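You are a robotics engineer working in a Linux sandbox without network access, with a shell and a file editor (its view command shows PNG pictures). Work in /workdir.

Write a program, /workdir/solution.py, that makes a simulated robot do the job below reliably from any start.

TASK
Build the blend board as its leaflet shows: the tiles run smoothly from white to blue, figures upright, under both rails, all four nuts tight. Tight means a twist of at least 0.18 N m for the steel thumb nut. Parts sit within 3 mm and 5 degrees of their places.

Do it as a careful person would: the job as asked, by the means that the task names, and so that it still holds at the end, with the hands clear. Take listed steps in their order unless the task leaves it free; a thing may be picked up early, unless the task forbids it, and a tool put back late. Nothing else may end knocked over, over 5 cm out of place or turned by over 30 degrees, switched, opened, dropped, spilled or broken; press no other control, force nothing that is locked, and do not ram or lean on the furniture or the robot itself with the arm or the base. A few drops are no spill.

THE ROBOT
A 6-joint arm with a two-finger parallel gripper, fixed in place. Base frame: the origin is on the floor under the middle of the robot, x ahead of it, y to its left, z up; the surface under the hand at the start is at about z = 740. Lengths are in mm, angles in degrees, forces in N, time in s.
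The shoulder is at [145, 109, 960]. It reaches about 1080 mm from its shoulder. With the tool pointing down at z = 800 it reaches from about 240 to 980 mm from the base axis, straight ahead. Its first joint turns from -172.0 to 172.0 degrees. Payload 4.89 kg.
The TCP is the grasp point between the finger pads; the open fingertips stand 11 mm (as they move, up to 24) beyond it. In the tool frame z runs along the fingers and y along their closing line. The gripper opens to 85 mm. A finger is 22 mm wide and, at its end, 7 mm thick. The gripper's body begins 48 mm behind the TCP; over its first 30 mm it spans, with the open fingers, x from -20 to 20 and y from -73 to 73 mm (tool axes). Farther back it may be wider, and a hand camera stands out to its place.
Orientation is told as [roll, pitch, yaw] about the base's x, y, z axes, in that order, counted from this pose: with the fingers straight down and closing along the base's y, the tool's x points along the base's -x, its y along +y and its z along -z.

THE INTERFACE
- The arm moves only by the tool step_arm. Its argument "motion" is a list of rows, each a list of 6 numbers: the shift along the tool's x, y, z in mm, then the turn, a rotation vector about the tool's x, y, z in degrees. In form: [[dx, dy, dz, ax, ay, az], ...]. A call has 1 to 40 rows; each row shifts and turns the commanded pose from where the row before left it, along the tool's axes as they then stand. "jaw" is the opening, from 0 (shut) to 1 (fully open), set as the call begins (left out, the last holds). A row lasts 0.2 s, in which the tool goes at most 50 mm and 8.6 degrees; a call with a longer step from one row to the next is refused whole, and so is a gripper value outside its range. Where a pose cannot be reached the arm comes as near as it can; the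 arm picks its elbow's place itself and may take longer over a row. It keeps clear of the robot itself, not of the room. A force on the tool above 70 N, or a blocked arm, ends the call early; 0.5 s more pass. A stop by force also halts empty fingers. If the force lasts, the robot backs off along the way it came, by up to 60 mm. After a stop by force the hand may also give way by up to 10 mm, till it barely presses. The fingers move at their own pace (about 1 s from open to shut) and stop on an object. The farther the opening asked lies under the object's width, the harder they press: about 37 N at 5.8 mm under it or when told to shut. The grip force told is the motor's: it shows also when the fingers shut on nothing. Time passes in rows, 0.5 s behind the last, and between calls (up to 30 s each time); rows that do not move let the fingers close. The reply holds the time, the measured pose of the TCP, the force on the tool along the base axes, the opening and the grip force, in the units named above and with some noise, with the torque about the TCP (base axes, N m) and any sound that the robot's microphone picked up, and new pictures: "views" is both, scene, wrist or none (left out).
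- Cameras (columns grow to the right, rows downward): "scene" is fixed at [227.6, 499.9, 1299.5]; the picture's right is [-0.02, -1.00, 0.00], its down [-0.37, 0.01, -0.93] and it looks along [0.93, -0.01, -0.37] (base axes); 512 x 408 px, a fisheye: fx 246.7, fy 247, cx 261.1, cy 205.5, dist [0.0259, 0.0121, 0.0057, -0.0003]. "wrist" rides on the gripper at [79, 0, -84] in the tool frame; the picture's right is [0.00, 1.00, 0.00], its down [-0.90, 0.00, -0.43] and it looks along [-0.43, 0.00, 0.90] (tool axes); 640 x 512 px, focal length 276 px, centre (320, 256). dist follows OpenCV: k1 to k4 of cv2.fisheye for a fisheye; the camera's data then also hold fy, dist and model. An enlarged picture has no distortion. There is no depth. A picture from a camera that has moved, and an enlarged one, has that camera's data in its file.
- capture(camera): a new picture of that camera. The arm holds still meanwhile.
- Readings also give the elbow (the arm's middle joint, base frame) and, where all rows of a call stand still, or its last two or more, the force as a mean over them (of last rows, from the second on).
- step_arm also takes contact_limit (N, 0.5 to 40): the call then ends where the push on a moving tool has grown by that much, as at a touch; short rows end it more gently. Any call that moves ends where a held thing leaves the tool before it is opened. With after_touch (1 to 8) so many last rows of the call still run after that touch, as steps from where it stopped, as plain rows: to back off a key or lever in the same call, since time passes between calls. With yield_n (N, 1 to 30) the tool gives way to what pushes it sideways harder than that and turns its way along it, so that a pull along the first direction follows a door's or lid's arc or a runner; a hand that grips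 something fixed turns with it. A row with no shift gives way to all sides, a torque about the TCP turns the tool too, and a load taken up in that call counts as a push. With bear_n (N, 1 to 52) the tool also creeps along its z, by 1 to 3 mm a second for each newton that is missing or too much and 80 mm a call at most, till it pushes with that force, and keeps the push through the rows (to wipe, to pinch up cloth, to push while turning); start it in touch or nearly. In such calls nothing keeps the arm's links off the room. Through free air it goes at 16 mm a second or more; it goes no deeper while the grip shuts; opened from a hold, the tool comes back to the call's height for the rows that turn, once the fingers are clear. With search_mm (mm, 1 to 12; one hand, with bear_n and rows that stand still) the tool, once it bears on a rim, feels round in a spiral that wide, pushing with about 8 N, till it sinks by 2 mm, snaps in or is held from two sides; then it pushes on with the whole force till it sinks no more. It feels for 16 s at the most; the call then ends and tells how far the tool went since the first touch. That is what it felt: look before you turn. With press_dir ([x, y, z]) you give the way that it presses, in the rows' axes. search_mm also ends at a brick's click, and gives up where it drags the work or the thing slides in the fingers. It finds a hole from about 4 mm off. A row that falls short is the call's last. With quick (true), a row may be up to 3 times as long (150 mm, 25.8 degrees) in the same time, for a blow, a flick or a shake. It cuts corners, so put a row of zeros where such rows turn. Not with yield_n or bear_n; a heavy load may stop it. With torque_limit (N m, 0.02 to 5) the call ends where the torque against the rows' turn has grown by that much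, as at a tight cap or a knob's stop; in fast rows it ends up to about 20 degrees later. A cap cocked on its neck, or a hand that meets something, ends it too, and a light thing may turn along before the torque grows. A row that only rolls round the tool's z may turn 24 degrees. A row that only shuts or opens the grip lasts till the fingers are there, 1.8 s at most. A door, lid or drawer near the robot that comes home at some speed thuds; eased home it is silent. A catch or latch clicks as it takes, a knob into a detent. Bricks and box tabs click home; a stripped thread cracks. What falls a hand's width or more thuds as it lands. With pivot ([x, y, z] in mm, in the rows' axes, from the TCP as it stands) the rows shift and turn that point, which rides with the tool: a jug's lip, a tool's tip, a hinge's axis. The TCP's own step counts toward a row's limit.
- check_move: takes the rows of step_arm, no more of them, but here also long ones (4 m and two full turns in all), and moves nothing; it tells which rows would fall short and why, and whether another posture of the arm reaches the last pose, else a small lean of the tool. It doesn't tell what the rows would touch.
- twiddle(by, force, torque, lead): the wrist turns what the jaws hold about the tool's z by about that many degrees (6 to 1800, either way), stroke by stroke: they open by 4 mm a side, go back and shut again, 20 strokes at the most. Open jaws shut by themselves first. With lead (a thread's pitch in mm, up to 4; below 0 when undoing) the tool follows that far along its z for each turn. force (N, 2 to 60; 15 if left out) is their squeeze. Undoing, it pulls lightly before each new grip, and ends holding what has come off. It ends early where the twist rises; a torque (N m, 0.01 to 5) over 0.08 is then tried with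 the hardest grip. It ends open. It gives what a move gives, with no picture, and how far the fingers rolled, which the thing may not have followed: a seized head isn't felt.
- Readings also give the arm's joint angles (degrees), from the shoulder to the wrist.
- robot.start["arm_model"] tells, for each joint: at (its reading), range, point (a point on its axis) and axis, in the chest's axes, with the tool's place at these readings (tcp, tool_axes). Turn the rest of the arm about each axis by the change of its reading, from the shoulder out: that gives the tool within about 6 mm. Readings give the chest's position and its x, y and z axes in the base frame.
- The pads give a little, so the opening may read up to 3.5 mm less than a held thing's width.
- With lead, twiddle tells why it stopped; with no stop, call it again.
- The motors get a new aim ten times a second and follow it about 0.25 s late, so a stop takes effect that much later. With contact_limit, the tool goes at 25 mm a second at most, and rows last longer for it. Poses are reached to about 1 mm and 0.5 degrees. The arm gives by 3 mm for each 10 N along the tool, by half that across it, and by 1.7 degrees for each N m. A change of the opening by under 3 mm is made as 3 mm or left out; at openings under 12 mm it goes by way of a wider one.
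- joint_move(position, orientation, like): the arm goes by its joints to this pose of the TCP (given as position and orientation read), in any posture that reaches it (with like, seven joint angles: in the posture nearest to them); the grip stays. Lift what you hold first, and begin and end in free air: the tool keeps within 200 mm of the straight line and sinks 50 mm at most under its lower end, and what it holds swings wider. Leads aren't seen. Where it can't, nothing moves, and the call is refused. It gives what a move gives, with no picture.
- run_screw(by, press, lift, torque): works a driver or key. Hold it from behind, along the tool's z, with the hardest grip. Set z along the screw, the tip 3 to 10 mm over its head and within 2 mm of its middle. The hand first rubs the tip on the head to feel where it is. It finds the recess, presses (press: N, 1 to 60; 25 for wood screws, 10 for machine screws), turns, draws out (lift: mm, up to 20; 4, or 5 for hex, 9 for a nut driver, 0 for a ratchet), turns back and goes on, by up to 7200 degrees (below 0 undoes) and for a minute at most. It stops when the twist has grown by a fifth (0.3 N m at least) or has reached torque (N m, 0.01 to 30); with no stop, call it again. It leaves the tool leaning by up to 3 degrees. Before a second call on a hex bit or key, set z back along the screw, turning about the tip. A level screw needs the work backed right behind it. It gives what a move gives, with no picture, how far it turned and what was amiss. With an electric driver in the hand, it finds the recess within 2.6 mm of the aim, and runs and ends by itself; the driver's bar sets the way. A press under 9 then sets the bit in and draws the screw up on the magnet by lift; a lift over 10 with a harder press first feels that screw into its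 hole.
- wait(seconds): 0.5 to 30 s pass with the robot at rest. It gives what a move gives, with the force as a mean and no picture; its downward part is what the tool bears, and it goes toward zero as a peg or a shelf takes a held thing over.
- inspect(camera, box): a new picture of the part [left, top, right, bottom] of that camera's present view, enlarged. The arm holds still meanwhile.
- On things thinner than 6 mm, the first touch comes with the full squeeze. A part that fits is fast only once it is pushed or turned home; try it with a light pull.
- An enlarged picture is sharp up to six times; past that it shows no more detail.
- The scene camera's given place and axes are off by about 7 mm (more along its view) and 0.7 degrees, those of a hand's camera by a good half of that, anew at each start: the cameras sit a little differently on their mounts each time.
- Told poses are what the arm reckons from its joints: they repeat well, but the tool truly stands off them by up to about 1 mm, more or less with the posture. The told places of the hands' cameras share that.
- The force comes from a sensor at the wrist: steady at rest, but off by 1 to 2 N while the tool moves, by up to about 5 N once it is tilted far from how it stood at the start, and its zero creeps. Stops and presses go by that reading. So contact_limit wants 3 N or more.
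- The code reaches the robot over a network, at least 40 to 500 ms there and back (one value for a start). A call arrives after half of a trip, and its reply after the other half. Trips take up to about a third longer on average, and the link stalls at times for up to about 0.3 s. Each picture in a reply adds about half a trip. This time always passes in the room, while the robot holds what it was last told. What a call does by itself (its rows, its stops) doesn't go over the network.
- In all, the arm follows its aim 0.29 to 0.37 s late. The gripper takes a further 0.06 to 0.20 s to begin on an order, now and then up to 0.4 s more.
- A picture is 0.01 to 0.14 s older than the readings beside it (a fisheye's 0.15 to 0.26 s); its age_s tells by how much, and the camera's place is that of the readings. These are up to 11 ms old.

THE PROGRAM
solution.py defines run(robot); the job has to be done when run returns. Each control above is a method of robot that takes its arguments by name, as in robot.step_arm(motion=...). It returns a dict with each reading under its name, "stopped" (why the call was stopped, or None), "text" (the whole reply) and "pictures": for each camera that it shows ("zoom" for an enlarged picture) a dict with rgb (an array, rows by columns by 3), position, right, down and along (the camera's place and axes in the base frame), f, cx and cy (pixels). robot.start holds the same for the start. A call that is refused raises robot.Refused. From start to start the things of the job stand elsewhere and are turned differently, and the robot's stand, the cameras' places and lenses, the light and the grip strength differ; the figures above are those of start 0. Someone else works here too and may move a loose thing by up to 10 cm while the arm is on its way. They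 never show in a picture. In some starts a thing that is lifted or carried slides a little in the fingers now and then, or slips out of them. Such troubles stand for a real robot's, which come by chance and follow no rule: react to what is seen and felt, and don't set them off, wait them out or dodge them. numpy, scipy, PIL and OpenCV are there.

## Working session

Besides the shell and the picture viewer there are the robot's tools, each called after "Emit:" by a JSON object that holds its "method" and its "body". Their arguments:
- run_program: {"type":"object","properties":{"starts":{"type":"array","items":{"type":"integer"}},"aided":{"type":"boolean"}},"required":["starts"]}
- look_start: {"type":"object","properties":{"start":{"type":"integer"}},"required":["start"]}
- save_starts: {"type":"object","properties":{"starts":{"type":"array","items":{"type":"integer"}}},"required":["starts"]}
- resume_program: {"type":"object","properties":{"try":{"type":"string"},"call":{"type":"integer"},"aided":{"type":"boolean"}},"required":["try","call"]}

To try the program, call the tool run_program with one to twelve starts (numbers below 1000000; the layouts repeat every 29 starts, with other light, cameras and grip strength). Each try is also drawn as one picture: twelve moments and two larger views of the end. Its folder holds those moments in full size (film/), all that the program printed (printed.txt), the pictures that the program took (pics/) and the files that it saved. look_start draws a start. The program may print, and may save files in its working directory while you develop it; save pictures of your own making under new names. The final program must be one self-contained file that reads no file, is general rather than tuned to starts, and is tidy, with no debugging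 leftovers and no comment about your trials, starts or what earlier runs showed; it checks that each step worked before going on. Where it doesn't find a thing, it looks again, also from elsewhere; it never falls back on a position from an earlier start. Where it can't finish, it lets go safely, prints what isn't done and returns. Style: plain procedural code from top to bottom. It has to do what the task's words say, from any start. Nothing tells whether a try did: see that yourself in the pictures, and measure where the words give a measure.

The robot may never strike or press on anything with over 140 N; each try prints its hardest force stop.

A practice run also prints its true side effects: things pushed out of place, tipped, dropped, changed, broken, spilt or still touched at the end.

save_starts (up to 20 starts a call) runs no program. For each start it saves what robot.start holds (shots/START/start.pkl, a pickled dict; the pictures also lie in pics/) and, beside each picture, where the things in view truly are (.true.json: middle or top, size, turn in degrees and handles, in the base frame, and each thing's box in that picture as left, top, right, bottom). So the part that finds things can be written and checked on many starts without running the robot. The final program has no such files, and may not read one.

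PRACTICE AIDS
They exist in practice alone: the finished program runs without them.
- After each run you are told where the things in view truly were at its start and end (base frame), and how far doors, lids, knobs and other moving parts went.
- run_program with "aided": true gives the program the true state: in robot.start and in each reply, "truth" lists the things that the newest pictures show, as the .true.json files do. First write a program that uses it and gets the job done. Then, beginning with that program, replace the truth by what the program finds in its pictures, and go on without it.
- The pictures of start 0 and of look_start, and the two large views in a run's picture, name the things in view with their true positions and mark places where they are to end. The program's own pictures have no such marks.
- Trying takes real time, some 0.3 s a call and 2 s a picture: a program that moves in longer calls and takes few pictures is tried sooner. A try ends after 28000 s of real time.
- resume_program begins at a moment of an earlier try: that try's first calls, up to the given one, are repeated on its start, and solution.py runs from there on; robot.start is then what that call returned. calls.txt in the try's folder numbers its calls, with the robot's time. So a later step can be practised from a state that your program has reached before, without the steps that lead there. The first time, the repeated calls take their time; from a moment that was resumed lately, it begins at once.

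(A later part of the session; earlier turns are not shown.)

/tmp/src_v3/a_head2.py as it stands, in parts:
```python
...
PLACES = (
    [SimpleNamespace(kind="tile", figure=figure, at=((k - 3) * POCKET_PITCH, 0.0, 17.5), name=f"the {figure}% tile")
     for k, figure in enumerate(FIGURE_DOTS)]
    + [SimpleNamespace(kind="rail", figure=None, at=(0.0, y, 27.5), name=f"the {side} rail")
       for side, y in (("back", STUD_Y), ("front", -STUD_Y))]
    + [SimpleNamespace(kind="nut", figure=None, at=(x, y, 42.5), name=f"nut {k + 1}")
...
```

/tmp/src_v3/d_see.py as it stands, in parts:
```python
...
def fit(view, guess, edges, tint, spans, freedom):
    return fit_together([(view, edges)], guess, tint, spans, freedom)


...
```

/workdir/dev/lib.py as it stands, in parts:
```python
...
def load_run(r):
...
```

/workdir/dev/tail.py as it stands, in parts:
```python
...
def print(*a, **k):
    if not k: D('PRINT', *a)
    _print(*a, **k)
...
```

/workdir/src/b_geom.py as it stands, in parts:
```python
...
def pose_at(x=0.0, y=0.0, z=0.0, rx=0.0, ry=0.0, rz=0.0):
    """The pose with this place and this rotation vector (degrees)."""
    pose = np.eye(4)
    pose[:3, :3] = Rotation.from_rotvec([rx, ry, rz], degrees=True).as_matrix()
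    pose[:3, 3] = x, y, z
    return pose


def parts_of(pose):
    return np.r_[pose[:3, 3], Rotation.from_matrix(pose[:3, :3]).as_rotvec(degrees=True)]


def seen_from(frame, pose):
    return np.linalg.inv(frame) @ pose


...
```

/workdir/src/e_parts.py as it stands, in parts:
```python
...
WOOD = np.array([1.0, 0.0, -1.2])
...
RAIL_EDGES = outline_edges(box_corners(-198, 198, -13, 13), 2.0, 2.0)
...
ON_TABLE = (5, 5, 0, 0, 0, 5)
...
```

View /tmp/a.png

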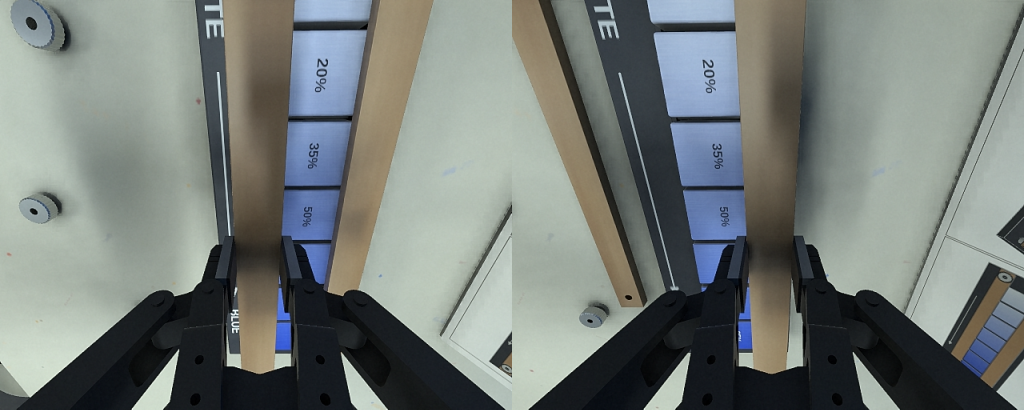

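```bash
cd /workdir && cat > /tmp/c.py <<'E'
exec(open('dev/lib.py').read())
for r in sorted(glob.glob('runs/01[267]_*')):
    R=load_run(r);j=R.job
    if len(j.built)<13: continue
    v=R.view(10**6);o=[]
    for place in PLACES[7:9]:
        goal=j.board@pose_at(*place.at)
        p,a=fit(v,goal,RAIL_EDGES,WOOD,(8.,3.),ON_TABLE)
        o.append((*parts_of(seen_from(goal,p))[[0,1,5]].round(2).tolist(),round(len(a)/len(RAIL_EDGES),2)))
    print(r[5:],o)
R=load_run('017_start20')
print([(n,x[2]['grip_force']) for n,x in enumerate(R.log) if 510<n<542 and 'grip_force' in x[2]])
for n in (382,383,505,508,541,542):
    print(n,R.log[n-1][0],[(t['centre'][:2],t['yaw']) for t in R.log[n-1][2].get('truth',[]) if 'nut' in t['name']])
E
python3 /tmp/c.py; cat > solution.py <<'E'
import numpy as np
def run(robot):
    def show(r):
        p=np.array(r['position']);t=min([t for t in r['truth'] if 'nut' in t['name']],key=lambda t:np.linalg.norm(t['centre']-p))
        return f"{r['orientation'][2]:.0f}/{t['yaw']:.0f}/{r['wrist_torque'][2]}/{r['grip_force']:.0f}"
    Z=[[0]*6]
    def go(rows,**k): return show(robot.step_arm(motion=rows,views='wrist',**k))
    def turn(d,n): return [[0,0,0,0,0,d]]*n
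    print('open',go(Z*2),go(Z*6,jaw=0.16))
    for name,d,n,jaw in (('slow',1,40,.16),('mid',8,5,.16),('fast',20,2,.16),('shut',2,20,0),('shutfast',20,2,0)):
        o=[go(Z*3,jaw=jaw),go(turn(d,n)),go(Z*4,jaw=.45),go(turn(-20,2)),go(Z*6,jaw=.16)]
        print(name,*o)
    robot.twiddle(by=120,lead=1,torque=0.35);print('twiddle',go(Z),go(Z*6,jaw=0))
    print('undo',*[go(turn(-2,1)) for _ in range(14)])
E
```

```text
012_start10 [(1.0, 0.36, -0.03, 0.45), (-0.57, -1.29, 0.45, 0.43)]
012_start3 [(-0.14, -2.07, -0.22, 0.49), (-0.01, -1.6, -0.22, 0.48)]
012_start7 [(1.06, -3.58, -0.28, 0.47), (-0.31, -0.44, -0.24, 0.42)]
012_start9 [(-0.5, -3.89, -0.38, 0.48), (0.37, -2.47, -0.18, 0.46)]
016_start13 [(-0.6, -0.17, -0.24, 0.47), (-0.89, -2.46, 0.03, 0.46)]
016_start16 [(-0.23, 0.08, -0.25, 0.47), (-0.56, -0.78, -0.59, 0.38)]
016_start17 [(-0.37, -1.08, -0.35, 0.46), (-0.86, -1.02, 0.35, 0.41)]
016_start27 [(0.2, -2.72, -0.19, 0.48), (0.32, -1.33, -0.27, 0.45)]
016_start28 [(0.53, -0.65, -0.14, 0.46), (-0.01, -2.47, 0.13, 0.43)]
017_start20 [(-0.42, -2.26, -0.17, 0.48), (0.06, -1.97, -0.05, 0.48)]
017_start24 [(-0.66, 0.01, -0.01, 0.44), (-0.63, 0.97, 0.07, 0.4)]
017_start25 [(-0.08, -3.72, -0.01, 0.44), (-0.17, -3.89, 0.03, 0.47)]
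017_start5 [(-0.21, 0.48, -0.07, 0.45), (-0.26, -1.77, 0.01, 0.45)]
017_start6 [(0.37, -0.2, -0.38, 0.45), (0.93, 0.44, -0.24, 0.42)]
017_start9 [(1.34, -1.0, -0.15, 0.45), (-0.22, -2.55, -0.01, 0.46)]
[(511, 0.0), (512, 0.1), (513, 0.0), (514, 0.0), (515, 23.6), (516, 23.5), (517, 24.0), (518, 23.5), (519, 24.2), (520, 24.0), (521, 23.7), (522, 23.9), (523, 23.6), (524, 24.3), (525, 23.5), (526, 24.1), (527, 23.4), (528, 23.2), (529, 24.2), (530, 24.1), (531, 23.6), (532, 24.1), (533, 23.6), (534, 23.3), (535, 23.9), (536, 23.5), (537, 23.6), (538, 24.1), (539, 0.0), (540, 0.0)]
382 inspect [([1073.0, 166.0], 140.0), ([857.0, 144.0], 142.0), ([873.0, -304.0], 106.0), ([666.0, -311.0], -56.0)]
383 step_arm [([1073.0, 166.0], 140.0), ([857.0, 144.0], 142.0), ([873.0, -304.0], 106.0), ([666.0, -311.0], -56.0)]
505 step_arm [([857.0, 144.0], 142.0), ([859.0, -220.0], 139.0), ([787.0, -221.0], 145.0)]
508 step_arm [([785.0, 143.0], 117.0), ([857.0, 144.0], 142.0), ([859.0, -220.0], 139.0), ([787.0, -221.0], 145.0)]
541 step_arm [([785.0, 143.0], 117.0), ([857.0, 144.0], 140.0), ([859.0, -220.0], 139.0), ([787.0, -221.0], 145.0)]
542 inspect [([785.0, 143.0], 117.0), ([857.0, 144.0], 140.0), ([859.0, -220.0], 139.0), ([787.0, -221.0], 145.0)]
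```

Emit:
{"method": "resume_program", "body": {"try": "017_start20", "call": 382, "aided": true}}

```text
start 20: the program ran to its end; ended at 1080 s after 44 calls; force stops 0; side effects: blend nut1 is still touched; picture: runs/018_start20/film.png
truly, at the start (base frame, mm): blend board middle [815.0, -39.0, 772.0], turned -90.0 degrees; canvas tile middle [976.0, -406.0, 749.0], turned -13.0 degrees; canvas tile middle [708.0, 221.0, 749.0], turned -83.0 degrees; canvas tile middle [832.0, -384.0, 749.0], turned -91.0 degrees; canvas tile middle [882.0, 246.0, 749.0], turned 125.0 degrees; canvas tile middle [493.0, -274.0, 749.0], turned -18.0 degrees; canvas tile middle [557.0, 274.0, 749.0], turned -34.0 degrees; canvas tile middle [985.0, 183.0, 749.0], turned 50.0 degrees; clamp rail middle [927.0, -103.0, 745.0], turned -93.0 degrees; clamp rail middle [637.0, -35.0, 745.0], turned 96.0 degrees; steel thumb nut middle [1073.0, 166.0, 747.0], turned 140.0 degrees; steel thumb nut middle [780.0, 212.0, 747.0], turned -114.0 degrees; steel thumb nut middle [873.0, -304.0, 747.0], turned 106.0 degrees; steel thumb nut middle [666.0, -311.0, 747.0], turned -56.0 degrees
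truly, at the end (base frame, mm): blend board middle [815.0, -39.0, 772.0], turned -90.0 degrees; canvas tile middle [821.0, 102.0, 771.0], turned -90.0 degrees; canvas tile middle [821.0, 56.0, 771.0], turned -90.0 degrees; canvas tile middle [822.0, 8.0, 771.0], turned -90.0 degrees; canvas tile middle [823.0, -38.0, 771.0], turned -90.0 degrees; canvas tile middle [822.0, -86.0, 771.0], turned -90.0 degrees; canvas tile middle [823.0, -132.0, 771.0], turned -90.0 degrees; canvas tile middle [823.0, -180.0, 771.0], turned -90.0 degrees; clamp rail middle [858.0, -38.0, 785.0], turned -90.0 degrees; clamp rail middle [786.0, -39.0, 785.0], turned 90.0 degrees; steel thumb nut middle [857.0, 144.0, 798.0], turned 142.0 degrees; steel thumb nut middle [873.0, -304.0, 747.0], turned 106.0 degrees; steel thumb nut middle [666.0, -311.0, 747.0], turned -56.0 degrees; blend board leaflet middle [1100.0, -94.0, 873.0], turned -96.0 degrees
open 2/142/0.03/0 2/142/0.1/24
slow 2/142/0.12/24 -37/141/0.13/24 -38/141/0.02/0 2/141/0.03/0 2/141/0.11/24
mid 2/141/0.09/24 -37/140/0.16/24 -38/140/0.01/0 2/140/0.03/0 2/140/0.13/24
fast 2/140/0.13/24 -38/140/0.17/24 -38/140/0.02/0 2/140/0.03/0 2/140/0.11/24
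shut 2/140/0.1/24 -37/140/0.17/24 -38/140/0.01/0 2/140/0.01/0 2/140/0.1/24
shutfast 2/140/0.08/24 -38/140/0.16/24 -38/140/0.02/0 2/140/0.03/0 2/140/0.08/24
twiddle -118/139/0.03/0 -118/139/0.06/24
undo -116/139/-0.11/24 -114/139/-0.12/23 -112/140/-0.2/24 -110/140/-0.2/24 -108/140/-0.18/23 -106/141/-0.14/24 -104/141/-0.14/24 -102/141/-0.17/24 -100/141/-0.11/24 -98/141/-0.09/24 -96/142/-0.07/24 -94/142/-0.04/24 -92/142/-0.02/24 -90/142/-0.01/24
```

```bash
cd /workdir; cat dev/build.sh; cat dev/do.py; wc -l src/*.py; cat src/a_head.py src/a_head2.py src/b_geom.py src/c_arm.py
```

```text
#!/bin/bash
# usage: build.sh [dev tail file]
cd /workdir; cat src/*.py > solution.py; for f in "$@"; do echo >> solution.py; cat $f >> solution.py; done; python3 -m py_compile solution.py
KEEP=lambda s:True;DROP=0
   56 src/a_head.py
   48 src/a_head2.py
   70 src/b_geom.py
  131 src/c_arm.py
  231 src/d_see.py
  144 src/e_parts.py
   97 src/f_clear.py
  185 src/g_survey.py
  201 src/g_z_fallen.py
  290 src/h_pick.py
  275 src/i_build.py
 1728 total
"""Builds the blend board: seven tiles from white to blue, two rails over them, four tight nuts.

Poses are 4 x 4 matrices in the base frame (mm). The hand's pose has z up when the fingers point
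down, y along their closing line and the camera on its -x side. A part's pose lies in the middle
of its top face. The board's lies in the middle of its row of pockets, with x from WHITE to BLUE.
"""
from types import SimpleNamespace

import cv2
import numpy as np
from scipy import ndimage
from scipy.optimize import least_squares
from scipy.spatial.transform import Rotation

# ---------------------------------------------------------------- the kit

TABLE_Z = 740.0
BOARD_THICKNESS = 22.0
PRINT_HEIGHT = 0.5
POCKET_PITCH = 47.0
RIB_HEIGHT = 3.5
STUD_X, STUD_Y, STUD_HEIGHT = 182.0, 36.0, 42.0
STUDS = [(-STUD_X, STUD_Y), (STUD_X, STUD_Y), (-STUD_X, -STUD_Y), (STUD_X, -STUD_Y)]
THREAD_PITCH = 1.0
TWIST_WANTED, TWIST_ENOUGH = 0.25, 0.2
SIZE = {"tile": (44.0, 54.0, 18.0), "rail": (396.0, 26.0, 10.0), "nut": (26.0, 26.0, 15.0)}

# Paint pots and jars stand beyond the board's blue end.
POTS_X, POTS_HEIGHT = 350.0, 80.0

# The leaflet is a leaning sheet; the outlines are those of its two dark pictures of the finished board.
LEAFLET_SIZE = (420.0, 193.0, 265.0)
LEAFLET_SLOPE = 63.0
LEAFLET_PICTURES = [[(-92, 67), (36, 42), (46, 75), (39, 85), (-80, 106)],
                    [(59, 46), (196, 46), (196, 92), (59, 92)]]

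# The print along the board's front edge: bars (left, right, bottom, top) and outlines.
LETTERING_Y = -61.0
LETTER_BARS = [
    (-148.9, -146.5, -5.25, 5.25), (-142.3, -139.9, -5.25, 5.25), (-147, -142, -0.9, 1.0),
    (-138.1, -135.6, -5.25, 5.25), (-131.5, -128.9, -5.25, 5.25), (-134.8, -125.5, 3.45, 5.25),
    (-124.8, -122.2, -5.25, 5.25), (-123, -116.1, 3.45, 5.25), (-123, -116.7, -0.9, 0.95),
    (-123, -115.9, -5.25, -3.45), (-98.0, 91, -0.8, 0.8),
    (121.4, 123.7, -4.95, 4.95), (123, 128, 3.3, 4.95), (123, 128, -0.7, 1.0),
    (123, 128.4, -4.95, -3.3), (131.8, 134.1, -4.95, 4.95), (133, 139.3, -4.95, -3.25),
    (140.5, 142.8, -2.5, 4.95), (146.8, 149.1, -2.5, 4.95), (150.9, 153.2, -4.95, 4.95),
    (152, 158.9, 3.25, 4.95), (152, 158.5, -0.85, 0.9), (152, 159.1, -4.95, -3.25)]
LETTER_OUTLINES = [
    [(-161.6, -5.25), (-158.9, -5.25), (-157.05, 2.6), (-155.3, -5.25), (-152.5, -5.25),
     (-149.8, 5.25), (-152.2, 5.25), (-154.0, -3.0), (-155.8, 5.25), (-158.4, 5.25),
     (-160.15, -3.0), (-161.9, 5.25), (-164.3, 5.25)],
    [(89.9, -4.8), (102.3, 0), (89.9, 4.8)],
    [(128, -4.9), (129.9, -3.8), (130.5, -2.1), (129.9, -0.6), (128.3, 0.3), (129.8, 2.4),
     (129.2, 4.2), (127.5, 4.9), (127.5, 0.3), (128.1, -2.1)],
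    [(140.6, -2.3), (141.9, -4.3), (144.8, -5.1), (147.7, -4.3), (149.0, -2.3), (146.7, -2.3),
     (144.8, -3.4), (142.9, -2.3)]]

# The tiles' figures from white to blue, as 64 x 28 dots of 0.3 mm: 16 hex digits a row, top row first.
FIGURE_CELL = 0.3
FIGURE_DOTS = {
    5: "0000000000000000000000000000000000fffe07f800e00000fffe0ffc00e00000fffe0e1c01c00000f0001e1e038000"
       "00f0001c0e03800000f0001c0e07000000f0001c0e0e000000f0001c0e0e000000f0c01c0e1c000000f7f81c0e387800"
       "00fffc1c1e39fe0000fffe0e1c73ff0001f87f0f3ce3878000c01f07f8e7838000001f03f1c7838000000f0003870380"
       "00000f000387038000000f000707038000000f000f07038001f01f000e07838001f03f001c07838000fefe003c038700"
       "007ffc003803ef00003ff8007001fe00000fe000600078000000000000000000",
    20: "000000000000000000000000000000000000000000000000000000000000000003fc03f807e00e000ffe07fc0e701c00"
        "0f1e0f1e0c3018001e0f0e0f1c3830001e0f0e071c387000000f1e071c386000000f1e071c38e000001f1e071c39c700"
        "001e1e079c319fc0007c1e070e7339c000f81e0787e738e001f01e0703c630e003e01e07000e306007c01e07001c3060"
        "0f800e07001830601f000e0f003830e01e000f0e007038e01fff07fe006039c01fff03fc00e01fc0000000e000000700"
        "0000000000000000000000000000000000000000000000000000000000000000",
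    35: "000000000000000000000000000000000000000000000000000000000000000001fc07ff83f0070003ff07ff87f80e00"
        "078f07ff86180c000f0787000e1c1c000e0787000e1c3800000787000e1c3000000787000e1c70000007077e0e1c6000"
        "007e07ff0e1ccfe0007c0fcf8639cee0007e0707c7f99c70000f0003c3e3187000078003c007183000038003c0061830"
        "06038003c00c18300e038f03c01c18300f078f078018187007ff87ff80301c7003ff03fe00700fe000f800f8006007c0"
        "0000000000000000000000000000000000000000000000000000000000000000",
    50: "000000000000000000000000000000000000000000000000000000000000000007ff00fc03e0070007ff83fe07f80e00"
        "07ff03ff06180c00070007870e181c00070007078e1c180007000f038e1c30000f000f038e1c70000f7e0f038e1c6000"
        "0fff0f038e18cfc00fdf8f038619cfe00f078f03c7f99c7000038f0383e318700003cf03800718300003cf0380061830"
        "0003cf03800c18300e038707801c18700f0787870018187007ff03ff00301c7007fe01fe00700fe001fc00f8006007c0"
        "0000000000000000000000000000000000000000000000000000000000000000",
    65: "000000000000000000000000000000000000000000000000000000000000000000fe07ff83f0070003ff07ff87f80e00"
        "07ff87ff8f3c1e00078787800e1c1c000f0207800e1c38000f000f800e1c78000f000f800e1c70000f3c0fff0e1cf380"
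        "0fff0fff8e1cefe00fff8fff8f3dfff00fcf8f87c7fbdc700f07c003c3f79c700f07c003c0873c780f03c003c00e3c78"
        "0f03c003c00e3c780f87cf07c01c3c78078f8f87c03c1c7007ff87ff80381ef003ff07ff00700fe000fe01fe007007c0"
        "0000000000000000000000000000000000000000000000000000000000000000",
    80: "000000000000000000000000000000000000000000000000000000000000000003fe01fe03f0070007ff03ff07f80e00"
        "0fff87ff0f3c1e000f87878f8e1c1c000f078f878e1c38000f078f07ce1c78000f078f07ce1c70000f8f8f03ce1ce380"
        "07ff0f03ce1defe003fe0f03cf3ddff007ff0f03c7fb9c700f878f03c3f3bc700f07cf03c0873c701f03cf07c00e3c78"
        "1f03cf07800e3c781f07cf87801c3c700f07c78f80381c700fff87ff00381cf007ff03fe00701fe003fe01fc00f00fc0"
        "0000000000000000000000000000000000000000000000000000000000000000",
    95: "000000000000000000000000000000000000000000000000003000000000000003fe07ff83f0070007ff07ff87f80f00"
        "0fff07ff8f3c0e000f8f87800f1c1c000f0787800e1c3c000f07c7800e1c38001f07cf980e1c70000f07cfff0e1cf380"
        "0f87cfff8f1cefe00fcfcfffcf3dfff00fffcf87c7ffde7007ffc003c3ff9c7801f7c003e0e73c780007c003e00f3c78"
        "0007c003c00e3c780f078f07c01c3c780f8f8f87c03c1c7807ff0fff80381ef007fe07ff00701ff003fc01fe00700fe0"
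        "0000000000000000000000000000000000000000000000000000000000000000"}

# Where the parts' tops belong on the board, in the leaflet's order.
PLACES = (
    [SimpleNamespace(kind="tile", figure=figure, at=((k - 3) * POCKET_PITCH, 0.0, 17.5), name=f"the {figure}% tile")
     for k, figure in enumerate(FIGURE_DOTS)]
    + [SimpleNamespace(kind="rail", figure=None, at=(0.0, y, 27.5), name=f"the {side} rail")
       for side, y in (("back", STUD_Y), ("front", -STUD_Y))]
    + [SimpleNamespace(kind="nut", figure=None, at=(x, y, 42.5), name=f"nut {k + 1}")
       for k, (x, y) in enumerate(STUDS)])


# ---------------------------------------------------------------- poses

def pose_at(x=0.0, y=0.0, z=0.0, rx=0.0, ry=0.0, rz=0.0):
    """The pose with this place and this rotation vector (degrees)."""
    pose = np.eye(4)
    pose[:3, :3] = Rotation.from_rotvec([rx, ry, rz], degrees=True).as_matrix()
    pose[:3, 3] = x, y, z
    return pose


def parts_of(pose):
    return np.r_[pose[:3, 3], Rotation.from_matrix(pose[:3, :3]).as_rotvec(degrees=True)]


def seen_from(frame, pose):
    return np.linalg.inv(frame) @ pose


def to_base(pose, points):
    return np.asarray(points, float) @ pose[:3, :3].T + pose[:3, 3]


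def to_local(pose, points):
    return (np.asarray(points, float) - pose[:3, 3]) @ pose[:3, :3]


def raised(pose, by):
    return pose_at(z=by) @ pose


def backed(hand, by):
    """The hand's pose moved as steeply up as it can go without a shift along the closing line."""
    way = np.array([0, 0, 1]) - hand[2, 1] * hand[:3, 1]
    return pose_at(*by * way / np.linalg.norm(way)) @ hand


def wrapped(angle):
    return (angle + 180.0) % 360.0 - 180.0


def heading(vector):
    return np.degrees(np.arctan2(vector[1], vector[0]))


def lean_and_yaw(pose):
    """Splits a pose's turn into a lean (a level rotation vector) and a yaw about its own z."""
    axis = np.cross([0, 0, 1], pose[:3, 2])
    size = np.linalg.norm(axis)
    lean = axis / max(size, 1e-9) * np.degrees(np.arctan2(size, pose[2, 2]))
    return lean, heading(Rotation.from_rotvec(-lean, degrees=True).apply(pose[:3, 0]))


def lean_of(pose):
    return np.degrees(np.arccos(np.clip(pose[2, 2], -1, 1)))


def levelled(pose):
    return pose_at(*pose[:3, 3], rz=lean_and_yaw(pose)[1])


def distance(a, b):
    """The level distance between two poses."""
    return np.linalg.norm(a[:2, 3] - b[:2, 3])


def close_to(a, b, shift, turn):
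    change = parts_of(seen_from(a, b))
    return np.linalg.norm(change[:3]) < shift and np.linalg.norm(change[3:]) < turn


# ---------------------------------------------------------------- the arm

class Setback(Exception):
    """A step has not worked."""


def arm_measures(start):
    """The arm's lengths, from the model that the robot gives."""
    model = start["arm_model"]
    point, axis = np.array(model["point"], float), np.array(model["axis"], float)
    flat = point - np.outer(point @ axis[1], axis[1])
    tcp = np.array(model["tcp"], float)
    return SimpleNamespace(
        shoulder=point[0] + start["chest position"],
        offset=(tcp - point[0]) @ axis[1],
        span=np.linalg.norm(flat[3] - flat[1]) + np.linalg.norm(flat[4] - flat[3]),
        wrist=abs((tcp - point[4]) @ axis[5]),
        hand=abs((tcp - point[5]) @ axis[6]))


def wrist_joint(job, hand):
    """Where the arm's first wrist joint is for a pose of the hand, with x along the arm's heading."""
    arm = job.arm
    wrist = to_base(hand, [0, 0, arm.hand])
    radius = max(np.linalg.norm((wrist - arm.shoulder)[:2]), abs(arm.offset))
    joint = pose_at(rz=heading(wrist - arm.shoulder) - np.degrees(np.arcsin(arm.offset / radius)))
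    outward = np.cross(joint[:3, 1], hand[:3, 2])
    joint[:3, 3] = wrist - arm.wrist * outward / np.linalg.norm(outward) - arm.offset * joint[:3, 1]
    return joint


def posture(job, hand):
    """For a pose of the hand: the arm's heading, the last joint's angle and the reach to spare."""
    joint = wrist_joint(job, hand)
    roll = heading([joint[:3, 1] @ hand[:3, 1], -joint[:3, 1] @ hand[:3, 0]])
    return heading(joint[:3, 0]), roll, job.arm.span - np.linalg.norm(joint[:3, 3] - job.arm.shoulder)


def reachable(job, hand, spare=6.0):
    _, roll, left = posture(job, hand)
    near = np.linalg.norm(hand[:2, 3] - job.arm.shoulder[:2])
    return abs(roll) < 171 and left > spare and near > 270


def note(job, reply):
    """Keeps the readings of a reply."""
    job.hand = pose_at(*reply["position"])
    job.hand[:3, :3] = Rotation.from_euler("xyz", reply["orientation"], degrees=True).as_matrix()
    job.width = reply["grip_width"]
    job.force = np.array(reply["force"], float)  #D
    return reply


def held_pose(job):
    return job.hand @ job.held.grip


def hand_for(job, pose):
    """The pose of the hand that brings the held part to this one."""
    return pose @ np.linalg.inv(job.held.grip)


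def step(job, rows, opening=None, **options):
    """Runs rows that are given in the hand's axes, and keeps track of the pose that the arm aims at."""
    if opening is not None:
        options["jaw"] = float(np.clip(opening / 85.0, 0, 1))
    motion = (np.array(rows, float) * [-1, 1, -1, -1, 1, -1]).tolist()
    for first in range(0, len(motion), 40):
        reply = note(job, job.robot.step_arm(motion=motion[first:first + 40], **options))
        if reply["stopped"]:
            break
    for row in rows:
        job.aim = job.aim @ pose_at(*row)
    if reply["stopped"] or not close_to(job.aim, job.hand, 2.5, 1.5):
        job.aim = job.hand
    if reply["stopped"] and "contact_limit" not in options: D("STOP", reply["stopped"], reply.get("sound"))  #D
    if job.held and (reply["grip_force"] < 3 or abs(job.width - job.held.width) > 6):
        job.held.pose = held_pose(job)
        lose(job, job.held, fallen=True)
        job.held = None
        raise Setback(f"the {job.lost.kind} is not in the fingers")
    return reply


def still(count):
    return [np.zeros(6)] * count


def poses_between(job, start, end, pace):
    """Poses along a straight line, turning the way that the last joint's range allows."""
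    ends = []
    for pose in (start, end):
        lean, yaw = lean_and_yaw(pose)
        turn, roll, _ = posture(job, pose)
        ends.append(np.r_[pose[:3, 3], lean, turn - roll + wrapped(yaw - turn + roll)])
    change = ends[1] - ends[0]
    shift, spin = np.linalg.norm(change[:3]), np.linalg.norm(change[3:])
    count = int(np.ceil(max(shift / pace, spin / min(7.5, 1.5 * pace), 1)))
    shares = np.cumsum([0.3, 0.7] + [1] * (count - 2) + [0.7, 0.3] if count > 1 else [1]) / count
    return [pose_at(*between[:6]) @ pose_at(rz=between[6]) for between in ends[0] + np.outer(shares, change)]


def path_through(job, poses, pace):
    path = [poses[0]]
    for pose in poses[1:]:
        if not close_to(path[-1], pose, 0.01, 0.01):
            path += poses_between(job, path[-1], pose, pace)
    return path


def move(job, *poses, pace=40.0, rest=0, **options):
    """Takes the hand through these poses at pace mm a row. Tells whether it got there without a touch."""
    path = path_through(job, (job.aim,) + poses, pace)
    rows = [parts_of(seen_from(*pair)) for pair in zip(path, path[1:])]
    stopped = step(job, rows + still(rest) or still(1), **options)["stopped"]
    if stopped and "contact_limit" not in options:
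        raise Setback(stopped)
    return not stopped


def settle(job, hand, shift, turn):
    """Comes to a pose more exactly than one move does. The joints ignore tiny steps, so each try starts afresh."""
    for slack in np.linspace(1, 2.5, 12):
        move(job, pose_at(-2, 2, 3) @ hand @ pose_at(rx=0.6, ry=0.4, rz=0.8), hand, rest=1)
        error = parts_of(seen_from(hand, job.hand))
        if np.hypot(*error[:2]) < shift * slack and abs(error[5]) < turn * slack:
            break
        job.aim = job.aim @ pose_at(*0.4 * error)
    job.tries = slack  #D
```

```bash
cd /workdir; cat src/i_build.py; cat dev/tail.py; cat dev/ed.py
```

```text
# ---------------------------------------------------------------- building

HELD_EDGES = {"tile": TILE_EDGES[abs(TILE_EDGES[:, 0]) > 13], "nut": NUT_HOLE,
              "rail": RAIL_EDGES[(abs(RAIL_EDGES[:, 0]) > 20) & (abs(RAIL_EDGES[:, 0]) < 110)]}


def check_grip(job):
    """Measures how the held part sits in the fingers now."""
    held = job.held
    length, width, _ = SIZE[held.kind]
    guess, edges = job.hand @ held.grip, HELD_EDGES[held.kind]
    tint, freedom, least = {"tile": (None, (5, 3, 2, 0.5, 5, 1), 0.6), "nut": (None, (5, 3, 1, 0, 15, 0), 0.7),
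                            "rail": (WOOD, (0, 3, 2, 0, 5, 2), 0.35)}[held.kind]
    view = look(job) if held.kind == "rail" else look_closely(job, around(guess, length + 24, width + 24))
    fits = []
    for sunk, tipped in ((0, 0), (3, 0), (0, 8), (0, -8), (6, 0), (-3, 0), (3, 16), (3, -16), (9, 0)):
        start = guess @ pose_at(z=-sunk, ry=tipped)
        fits.append(fit_nut(view, start, freedom) if held.kind == "nut" else
                    fit(view, start, edges, tint, (3.0, 2.0, 1.0, 0.5), freedom))
        if len(fits[-1][1]) > 1.35 * least * len(edges):
            break
    pose, agreeing = max(fits, key=lambda fitted: len(fitted[1]))
    D(" grip", parts_of(seen_from(guess, pose)), len(agreeing) / len(edges), len(fits))  #D
    if len(agreeing) < least * len(edges):
        raise Setback(f"the {held.kind} has shifted in the fingers")
    if held.kind == "rail":
        pose = guess @ pose_at(*parts_of(seen_from(guess, pose)) * [0, 1, 0, 0, 0, 1])
    held.grip = seen_from(job.hand, pose)
    if lean_of(held.grip) > 12:
        raise Setback(f"the {held.kind} has tipped in the fingers")


def bring_over_board(job, pose):
    """Takes the held part, or else the hand, to a pose in the board's frame and measures the board from there."""
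    for _ in range(3):
        hand = hand_for(job, job.board @ pose) if job.held else job.board @ pose
        travel(job, drawn_in(job, levelled(hand)), rest=3)
        if check_board(job):
            return
        if not find_board(job):
            break
    raise Setback("the board is not to be seen")


def hover_with(job, pose):
    """Brings the held part to a pose just over its place and takes a last look at the board and the grip."""
    move(job, hand_for(job, pose), pace=15, rest=3)
    refine_board(job)
    check_grip(job)


def tile_pose(job, place, sideways, height, tilt):
    """A tile over its pocket, tilted down toward one corner, which is moved toward the pocket's corner."""
    length, width, thickness = SIZE["tile"]
    corner = np.array([length / 2, -width / 2, -thickness])
    moved = corner + place.at + [sideways, -sideways, height]
    return job.board @ pose_at(*moved, rx=5 * tilt, ry=6 * tilt) @ pose_at(*-corner)


def dip_tile(job, place):
    """Lowers the tilted tile till its lowest corner is inside the pocket."""
    for sideways in (-1.0, -1.0, -2.0, 0.0):
        hover_with(job, tile_pose(job, place, sideways, 25, 1))
        settle(job, hand_for(job, tile_pose(job, place, sideways, 22, 1)), 0.5, 0.3)
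        if move(job, hand_for(job, tile_pose(job, place, sideways, 8, 1)), pace=2, contact_limit=4):
            move(job, hand_for(job, tile_pose(job, place, sideways, 1.6, 1)), pace=1, contact_limit=4, rest=1)
        check_grip(job)
        D(" dip", job.tries, parts_of(seen_from(tile_pose(job, place, sideways, 1.6, 1), held_pose(job))), job.force)  #D
        if close_to(held_pose(job), tile_pose(job, place, sideways, 1.0, 1), 2.2, 2.5):
            return
        move(job, raised(job.aim, 20), pace=5)
    raise Setback("the tile does not go into its pocket")


def is_seated(job, place):
    """Tells whether the camera sees the right tile flat and upright in this pocket."""
    goal = job.board @ pose_at(*place.at)
    part = examine(look_closely(job, around(goal, 70, 80)), "tile", goal, (5, 5, 4, 8, 8, 5))
    D(" SEAT", part and parts_of(seen_from(goal, part.pose)))  #D
    return part and part.figure == place.figure and close_to(goal, part.pose, 2.6, 2.6)


def lay_tile(job, place):
    """Dips one corner of the tile into its pocket, slides it into the pocket's corner and lays it flat."""
    bring_over_board(job, pose_at(-45 * np.sign(job.held.grip[0, 0]), -10, 75))
    move(job, hand_for(job, tile_pose(job, place, -1.0, 48, 1)), pace=25)
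    dip_tile(job, place)
    way = [tile_pose(job, place, *stage) for stage in ((0.9, 1.6, 1), (0.9, 1.2, 0.3), (0.3, 0.5, 0))]
    move(job, *(hand_for(job, pose) for pose in way), pace=0.7, contact_limit=15, rest=1)
    D(" laid", parts_of(seen_from(tile_pose(job, place, 0, 0, 0), held_pose(job))), job.force)  #D
    tile = job.held
    tile.pose = held_pose(job)
    release(job)
    refine_board(job)
    if not is_seated(job, place):
        lose(job, tile, fallen=True)
        raise Setback("the tile is not flat in its pocket")


def check_tile(job, place):
    """Looks whether a tile has stayed in its pocket, and lays it again if it has not."""
    for tile in (part for part in job.built if part.place is place):
        for yaw in (90, 0, 180):
            travel(job, hover_over(job, job.board @ pose_at(*place.at, rz=yaw), 62), opening=85, rest=3)
            refine_board(job)
            if is_seated(job, place):
                return
        lose(job, tile, fallen=True)
    add_part(job, place)


def lay_rail(job, place):
    """Lowers the rail over its two studs; where it meets their tips, it tries a little aside."""
    yaw = 0 if held_pose(job)[:3, 0] @ job.board[:3, 0] > 0 else 180
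    bring_over_board(job, pose_at(-45 * np.sign(job.hand[:3, 0] @ job.board[:3, 0]), -10, 68, rz=yaw))
    for x, y in ((0, 0), (0, 0), (1.0, 0), (-1.0, 0)):
        aim = pose_at(x, y) @ pose_at(*place.at, rz=yaw)
        hover_with(job, raised(job.board @ aim, 38))
        goal = job.board @ aim
        settle(job, hand_for(job, raised(goal, 33)), 0.35, 0.11)
        e = parts_of(seen_from(goal, held_pose(job)))  #D
        move(job, hand_for(job, raised(goal, -1)), pace=1.5, contact_limit=4, rest=1)
        above = seen_from(goal, held_pose(job))[2, 3]
        D(" rail", (x, y), job.tries, e[[0, 1, 5]], above, job.force)  #D
        if above < 8:
            release(job)
            return
        move(job, raised(job.aim, 52 - above), pace=5)
        if above < 21:
            break
    raise Setback("the rail does not go over its studs")


def start_nut(job, place):
    """Slips the nut over the end of its stud and gives it its first turn."""
    job.held.grip = job.held.grip @ pose_at(rz=-lean_and_yaw(job.held.grip)[1])
    on_tip = pose_at(*place.at[:2], STUD_HEIGHT - PRINT_HEIGHT + SIZE["nut"][2], rz=90)
    bring_over_board(job, raised(on_tip, 25))
    for x, y in ((0, 0), (0, 0), (1.0, 0), (-1.0, 0), (0, 0.9), (0, -0.9)):
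        hover_with(job, job.board @ raised(on_tip, 12))
        goal = job.board @ on_tip @ pose_at(x, y)
        settle(job, hand_for(job, raised(goal, 5)), 0.3, 1.0)
        move(job, hand_for(job, raised(goal, -9.5)), pace=0.7, contact_limit=3, rest=1)
        check_grip(job)
        D(" nut", (x, y), job.tries, parts_of(seen_from(goal, held_pose(job))), job.force)  #D
        if held_pose(job)[2, 3] < goal[2, 3] - 5 and lean_of(held_pose(job)) < 5:
            job.held = None
            turn_nut(job, 360)
            return
        move(job, raised(job.aim, 10), pace=4)
    raise Setback("the nut does not go over its stud")


def turn_nut(job, by):
    """Turns the nut between the fingers. Tells whether the twist has risen to the one asked for."""
    reply = note(job, job.robot.twiddle(by=by, lead=THREAD_PITCH, torque=TWIST_WANTED))
    job.aim = job.hand
    D(" twiddle", reply["stopped"], reply.get("fingers rolled"), reply.get("strokes"), job.width)  #D
    return "rose to the torque" in (reply["stopped"] or "")


def nut_on_stud(job, place):
    """The pose of the nut that sits on this stud, as the camera sees it now."""
    seat = job.board @ pose_at(*place.at)
    view = look_closely(job, around(seat, 50, 50))
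    fits = [fit_nut(view, raised(seat, z), (1, 1, 3, 0, 0, 0)) for z in (0, 3, 6, 9)]
    pose, agreeing = max(fits, key=lambda fitted: len(fitted[1]))
    point, miss = crossing(SimpleNamespace(pose=seat, eye=raised(seat, 100)[:3, 3]),
                           SimpleNamespace(pose=pose, eye=view.camera[:3, 3]))
    D(" on stud", point[2] - seat[2, 3], miss, len(agreeing))  #D
    if len(agreeing) < 0.55 * len(NUT_HOLE) or miss > 3:
        raise Setback("the nut is not to be seen on its stud")
    return pose_at(*point)


def reach_round_nut(job, place):
    """Brings the open fingers down round the nut that sits on this stud."""
    if distance(job.hand, job.board @ pose_at(*place.at)) > 5:
        bring_over_board(job, raised(pose_at(*place.at, rz=90), 55))
        step(job, still(3), opening=SIZE["nut"][1] + 12)
    hand = nut_on_stud(job, place) @ pose_at(z=tip_length(SIZE["nut"][1]) - 9.5, rz=lean_and_yaw(job.hand)[1])
    if not move(job, raised(hand, 4), hand, pace=2.5, contact_limit=5, rest=1):
        move(job, raised(job.aim, 18), pace=12)
        raise Setback("the hand touched something beside the nut")


def leave_nut(job, place):
    """Looks whether the nut is down on the rail, and takes the open fingers off it."""
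    down = nut_on_stud(job, place)[2, 3] < to_base(job.board, place.at)[2] + 1.8
    move(job, raised(job.aim, 18), hover_over(job, job.aim, 45), pace=12)
    if not down:
        raise Setback("the nut binds before it is down")


def run_nut_down(job, place):
    for _ in range(8):
        reach_round_nut(job, place)
        if turn_nut(job, 1080):
            leave_nut(job, place)
            return
    raise Setback("the nut does not come down")


def tighten_nut(job, place):
    """Turns a nut on a little at a time, till the wrist measures a twist well over the 0.18 N m asked for."""
    reach_round_nut(job, place)
    zero = np.mean([step(job, still(1))["wrist_torque"][2] for _ in range(5)])
    step(job, still(6), opening=SIZE["nut"][1] - 12)
    twists, most = [0, 0], 0
    while most < TWIST_WANTED and len(twists) < 25:
        twists.append(step(job, [[0, 0, 0, 0, 0, -2]])["wrist_torque"][2] - zero)
        most = max(most, np.mean(twists[-3:]))
    D(" twists", zero, twists[2:], job.force)  #D
    step(job, still(4), opening=SIZE["nut"][1] + 12)
    move(job, job.aim @ pose_at(rz=2 * len(twists[2:])))
    leave_nut(job, place)
    if most < TWIST_ENOUGH:
        raise Setback(f"the twist has come to {most:.2f} N m only")
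    print(f"{place.name} holds a twist of {most:.2f} N m.")


def add_part(job, place):
    fetch(job, place)
    {"tile": lay_tile, "rail": lay_rail, "nut": start_nut}[place.kind](job, place)
    job.built.append(SimpleNamespace(kind=place.kind, figure=place.figure, place=place,
                                     pose=job.board @ pose_at(*place.at)))


def get_ready(job):
    if not find_board(job):
        raise Setback("the board is not to be seen")
    if not (find_leaflet(job) and calibrate(job) and find_leaflet(job)):
        raise Setback("the board and its leaflet cannot be measured")
    survey(job)


def withdraw(job):
    if job.board is not None:
        look_from_above(job, job.board[:3, 3])


def attempt(job, name, action, *details):
    """Does a step, beginning it again with an empty hand after a setback. Tells whether it is done."""
    for _ in range(15):
        try:
            if job.held:
                put_down(job)
            action(job, *details)
            return True
        except (Setback, job.robot.Refused) as setback:
            print(f"{name}: {setback}")
    return False


def run(robot):
    job = new_job(robot)
    robot.job = job  #D
    tiles, rails, nuts = ([place for place in PLACES if place.kind == kind] for kind in ("tile", "rail", "nut"))
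    steps = [("find the board and its parts", get_ready)]
    steps += [(f"lay {place.name}", add_part, place) for place in tiles]
    steps += [(f"check {place.name}", check_tile, place) for place in tiles]
    steps += [(f"lay {place.name}", add_part, place) for place in rails]
    for place in nuts:
        steps += [(f"start {place.name}", add_part, place), (f"run {place.name} down", run_nut_down, place)]
    steps += [(f"tighten {place.name}", tighten_nut, place) for place in nuts]
    steps = [s for s in steps if KEEP(s[0])]  #D
    while steps and attempt(job, *steps[0]):
        steps.pop(0)
    attempt(job, "take the hand clear", withdraw)
    if steps:
        print("Not done:", ", ".join(name for name, *_ in steps) + ".")
    else:
        print("The blend board is built.")


import pickle as _pickle, time as _time, traceback as _tb
_S = SimpleNamespace(t=0, n=0, log=[], T={}, last=None, t0=_time.time())
def _f(x):
    if isinstance(x, (list, tuple, np.ndarray)): return '[' + ' '.join(_f(v) for v in x) + ']'
    if isinstance(x, (float, np.floating)): return f'{x:.2f}' if abs(x) < 10 else f'{x:.1f}' if abs(x) < 50 else f'{x:.0f}'
    return str(x)
def D(*a):
    with open('log.txt', 'a') as f: print(f'{_S.n}/{_S.t:.0f}', *[_f(x) for x in a], file=f)
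_print = print
def print(*a, **k):
    if not k: D('PRINT', *a)
    _print(*a, **k)
class _Proxy:
    def __init__(s, r): s.__dict__.update(r=r, start=r.start, Refused=r.Refused)
    def __getattr__(s, name):
        def call(**k):
            j = s.__dict__.get('job')
            if name == 'step_arm' and DROP and j and j.held and 'contact_limit' not in k:
                d = np.linalg.norm(np.array(k['motion'])[:, :3], axis=1)
                if not hasattr(_S, 'rng'): _S.rng = np.random.default_rng(int(abs(j.board[0, 3]) * 1000))
                hit = np.nonzero(_S.rng.random(len(d)) < d / DROP)[0]
                if len(hit) and hit[0] > 0:
                    i = hit[0]; s.r.step_arm(motion=k['motion'][:i + 1]); _S.n += 1; _S.log.append(('step_arm', {}, {}))
                    k = dict(motion=[[0] * 6] * 2, jaw=(j.held.width + 7) / 85); D('INJECT', j.held.kind)
            r = getattr(s.r, name)(**k); _S.n += 1; _S.t = r.get('t', _S.t)
            _S.log.append((name, {a: b for a, b in k.items() if a != 'motion'}, {a: b for a, b in r.items() if a not in ('pictures', 'text')}))
            extra = [l for l in r['text'].split('\n') if any(w in l for w in ('sound', 'heard', 'short', 'thud'))]
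            if extra: D('TEXT', *extra)
            if name == 'twiddle' and r['stopped']: _S.log[-1][2]['text'] = r['text']
            return r
        return call
_run = run
def run(robot):
    p = _Proxy(robot)
    try: _run(p)
    except Exception: D(_tb.format_exc()); raise
    finally:
        j = p.job; D('END real', _time.time() - _S.t0, 'cpu', _time.process_time())
        _pickle.dump(dict(log=_S.log, start={k: v for k, v in robot.start.items() if k != 'pictures'}, job={k: v for k, v in vars(j).items() if k not in ('robot', 'wide')}), open('data.pkl', 'wb'))
import re
def sub(f,a,b):
    f='/workdir/src/'+f;s=open(f).read();assert s.count(a)==1,(f,a,s.count(a));open(f,'w').write(s.replace(a,b))
def func(f,name,new):
    f='/workdir/src/'+f;s=open(f).read();i=s.index('def '+name+'(');m=re.search(r'\n\n\n',s[i:]);j=i+m.start()+1 if m else len(s)
    open(f,'w').write(s[:i]+new.lstrip('\n')+s[j:] if new else s[:i]+s[j+2:])
```

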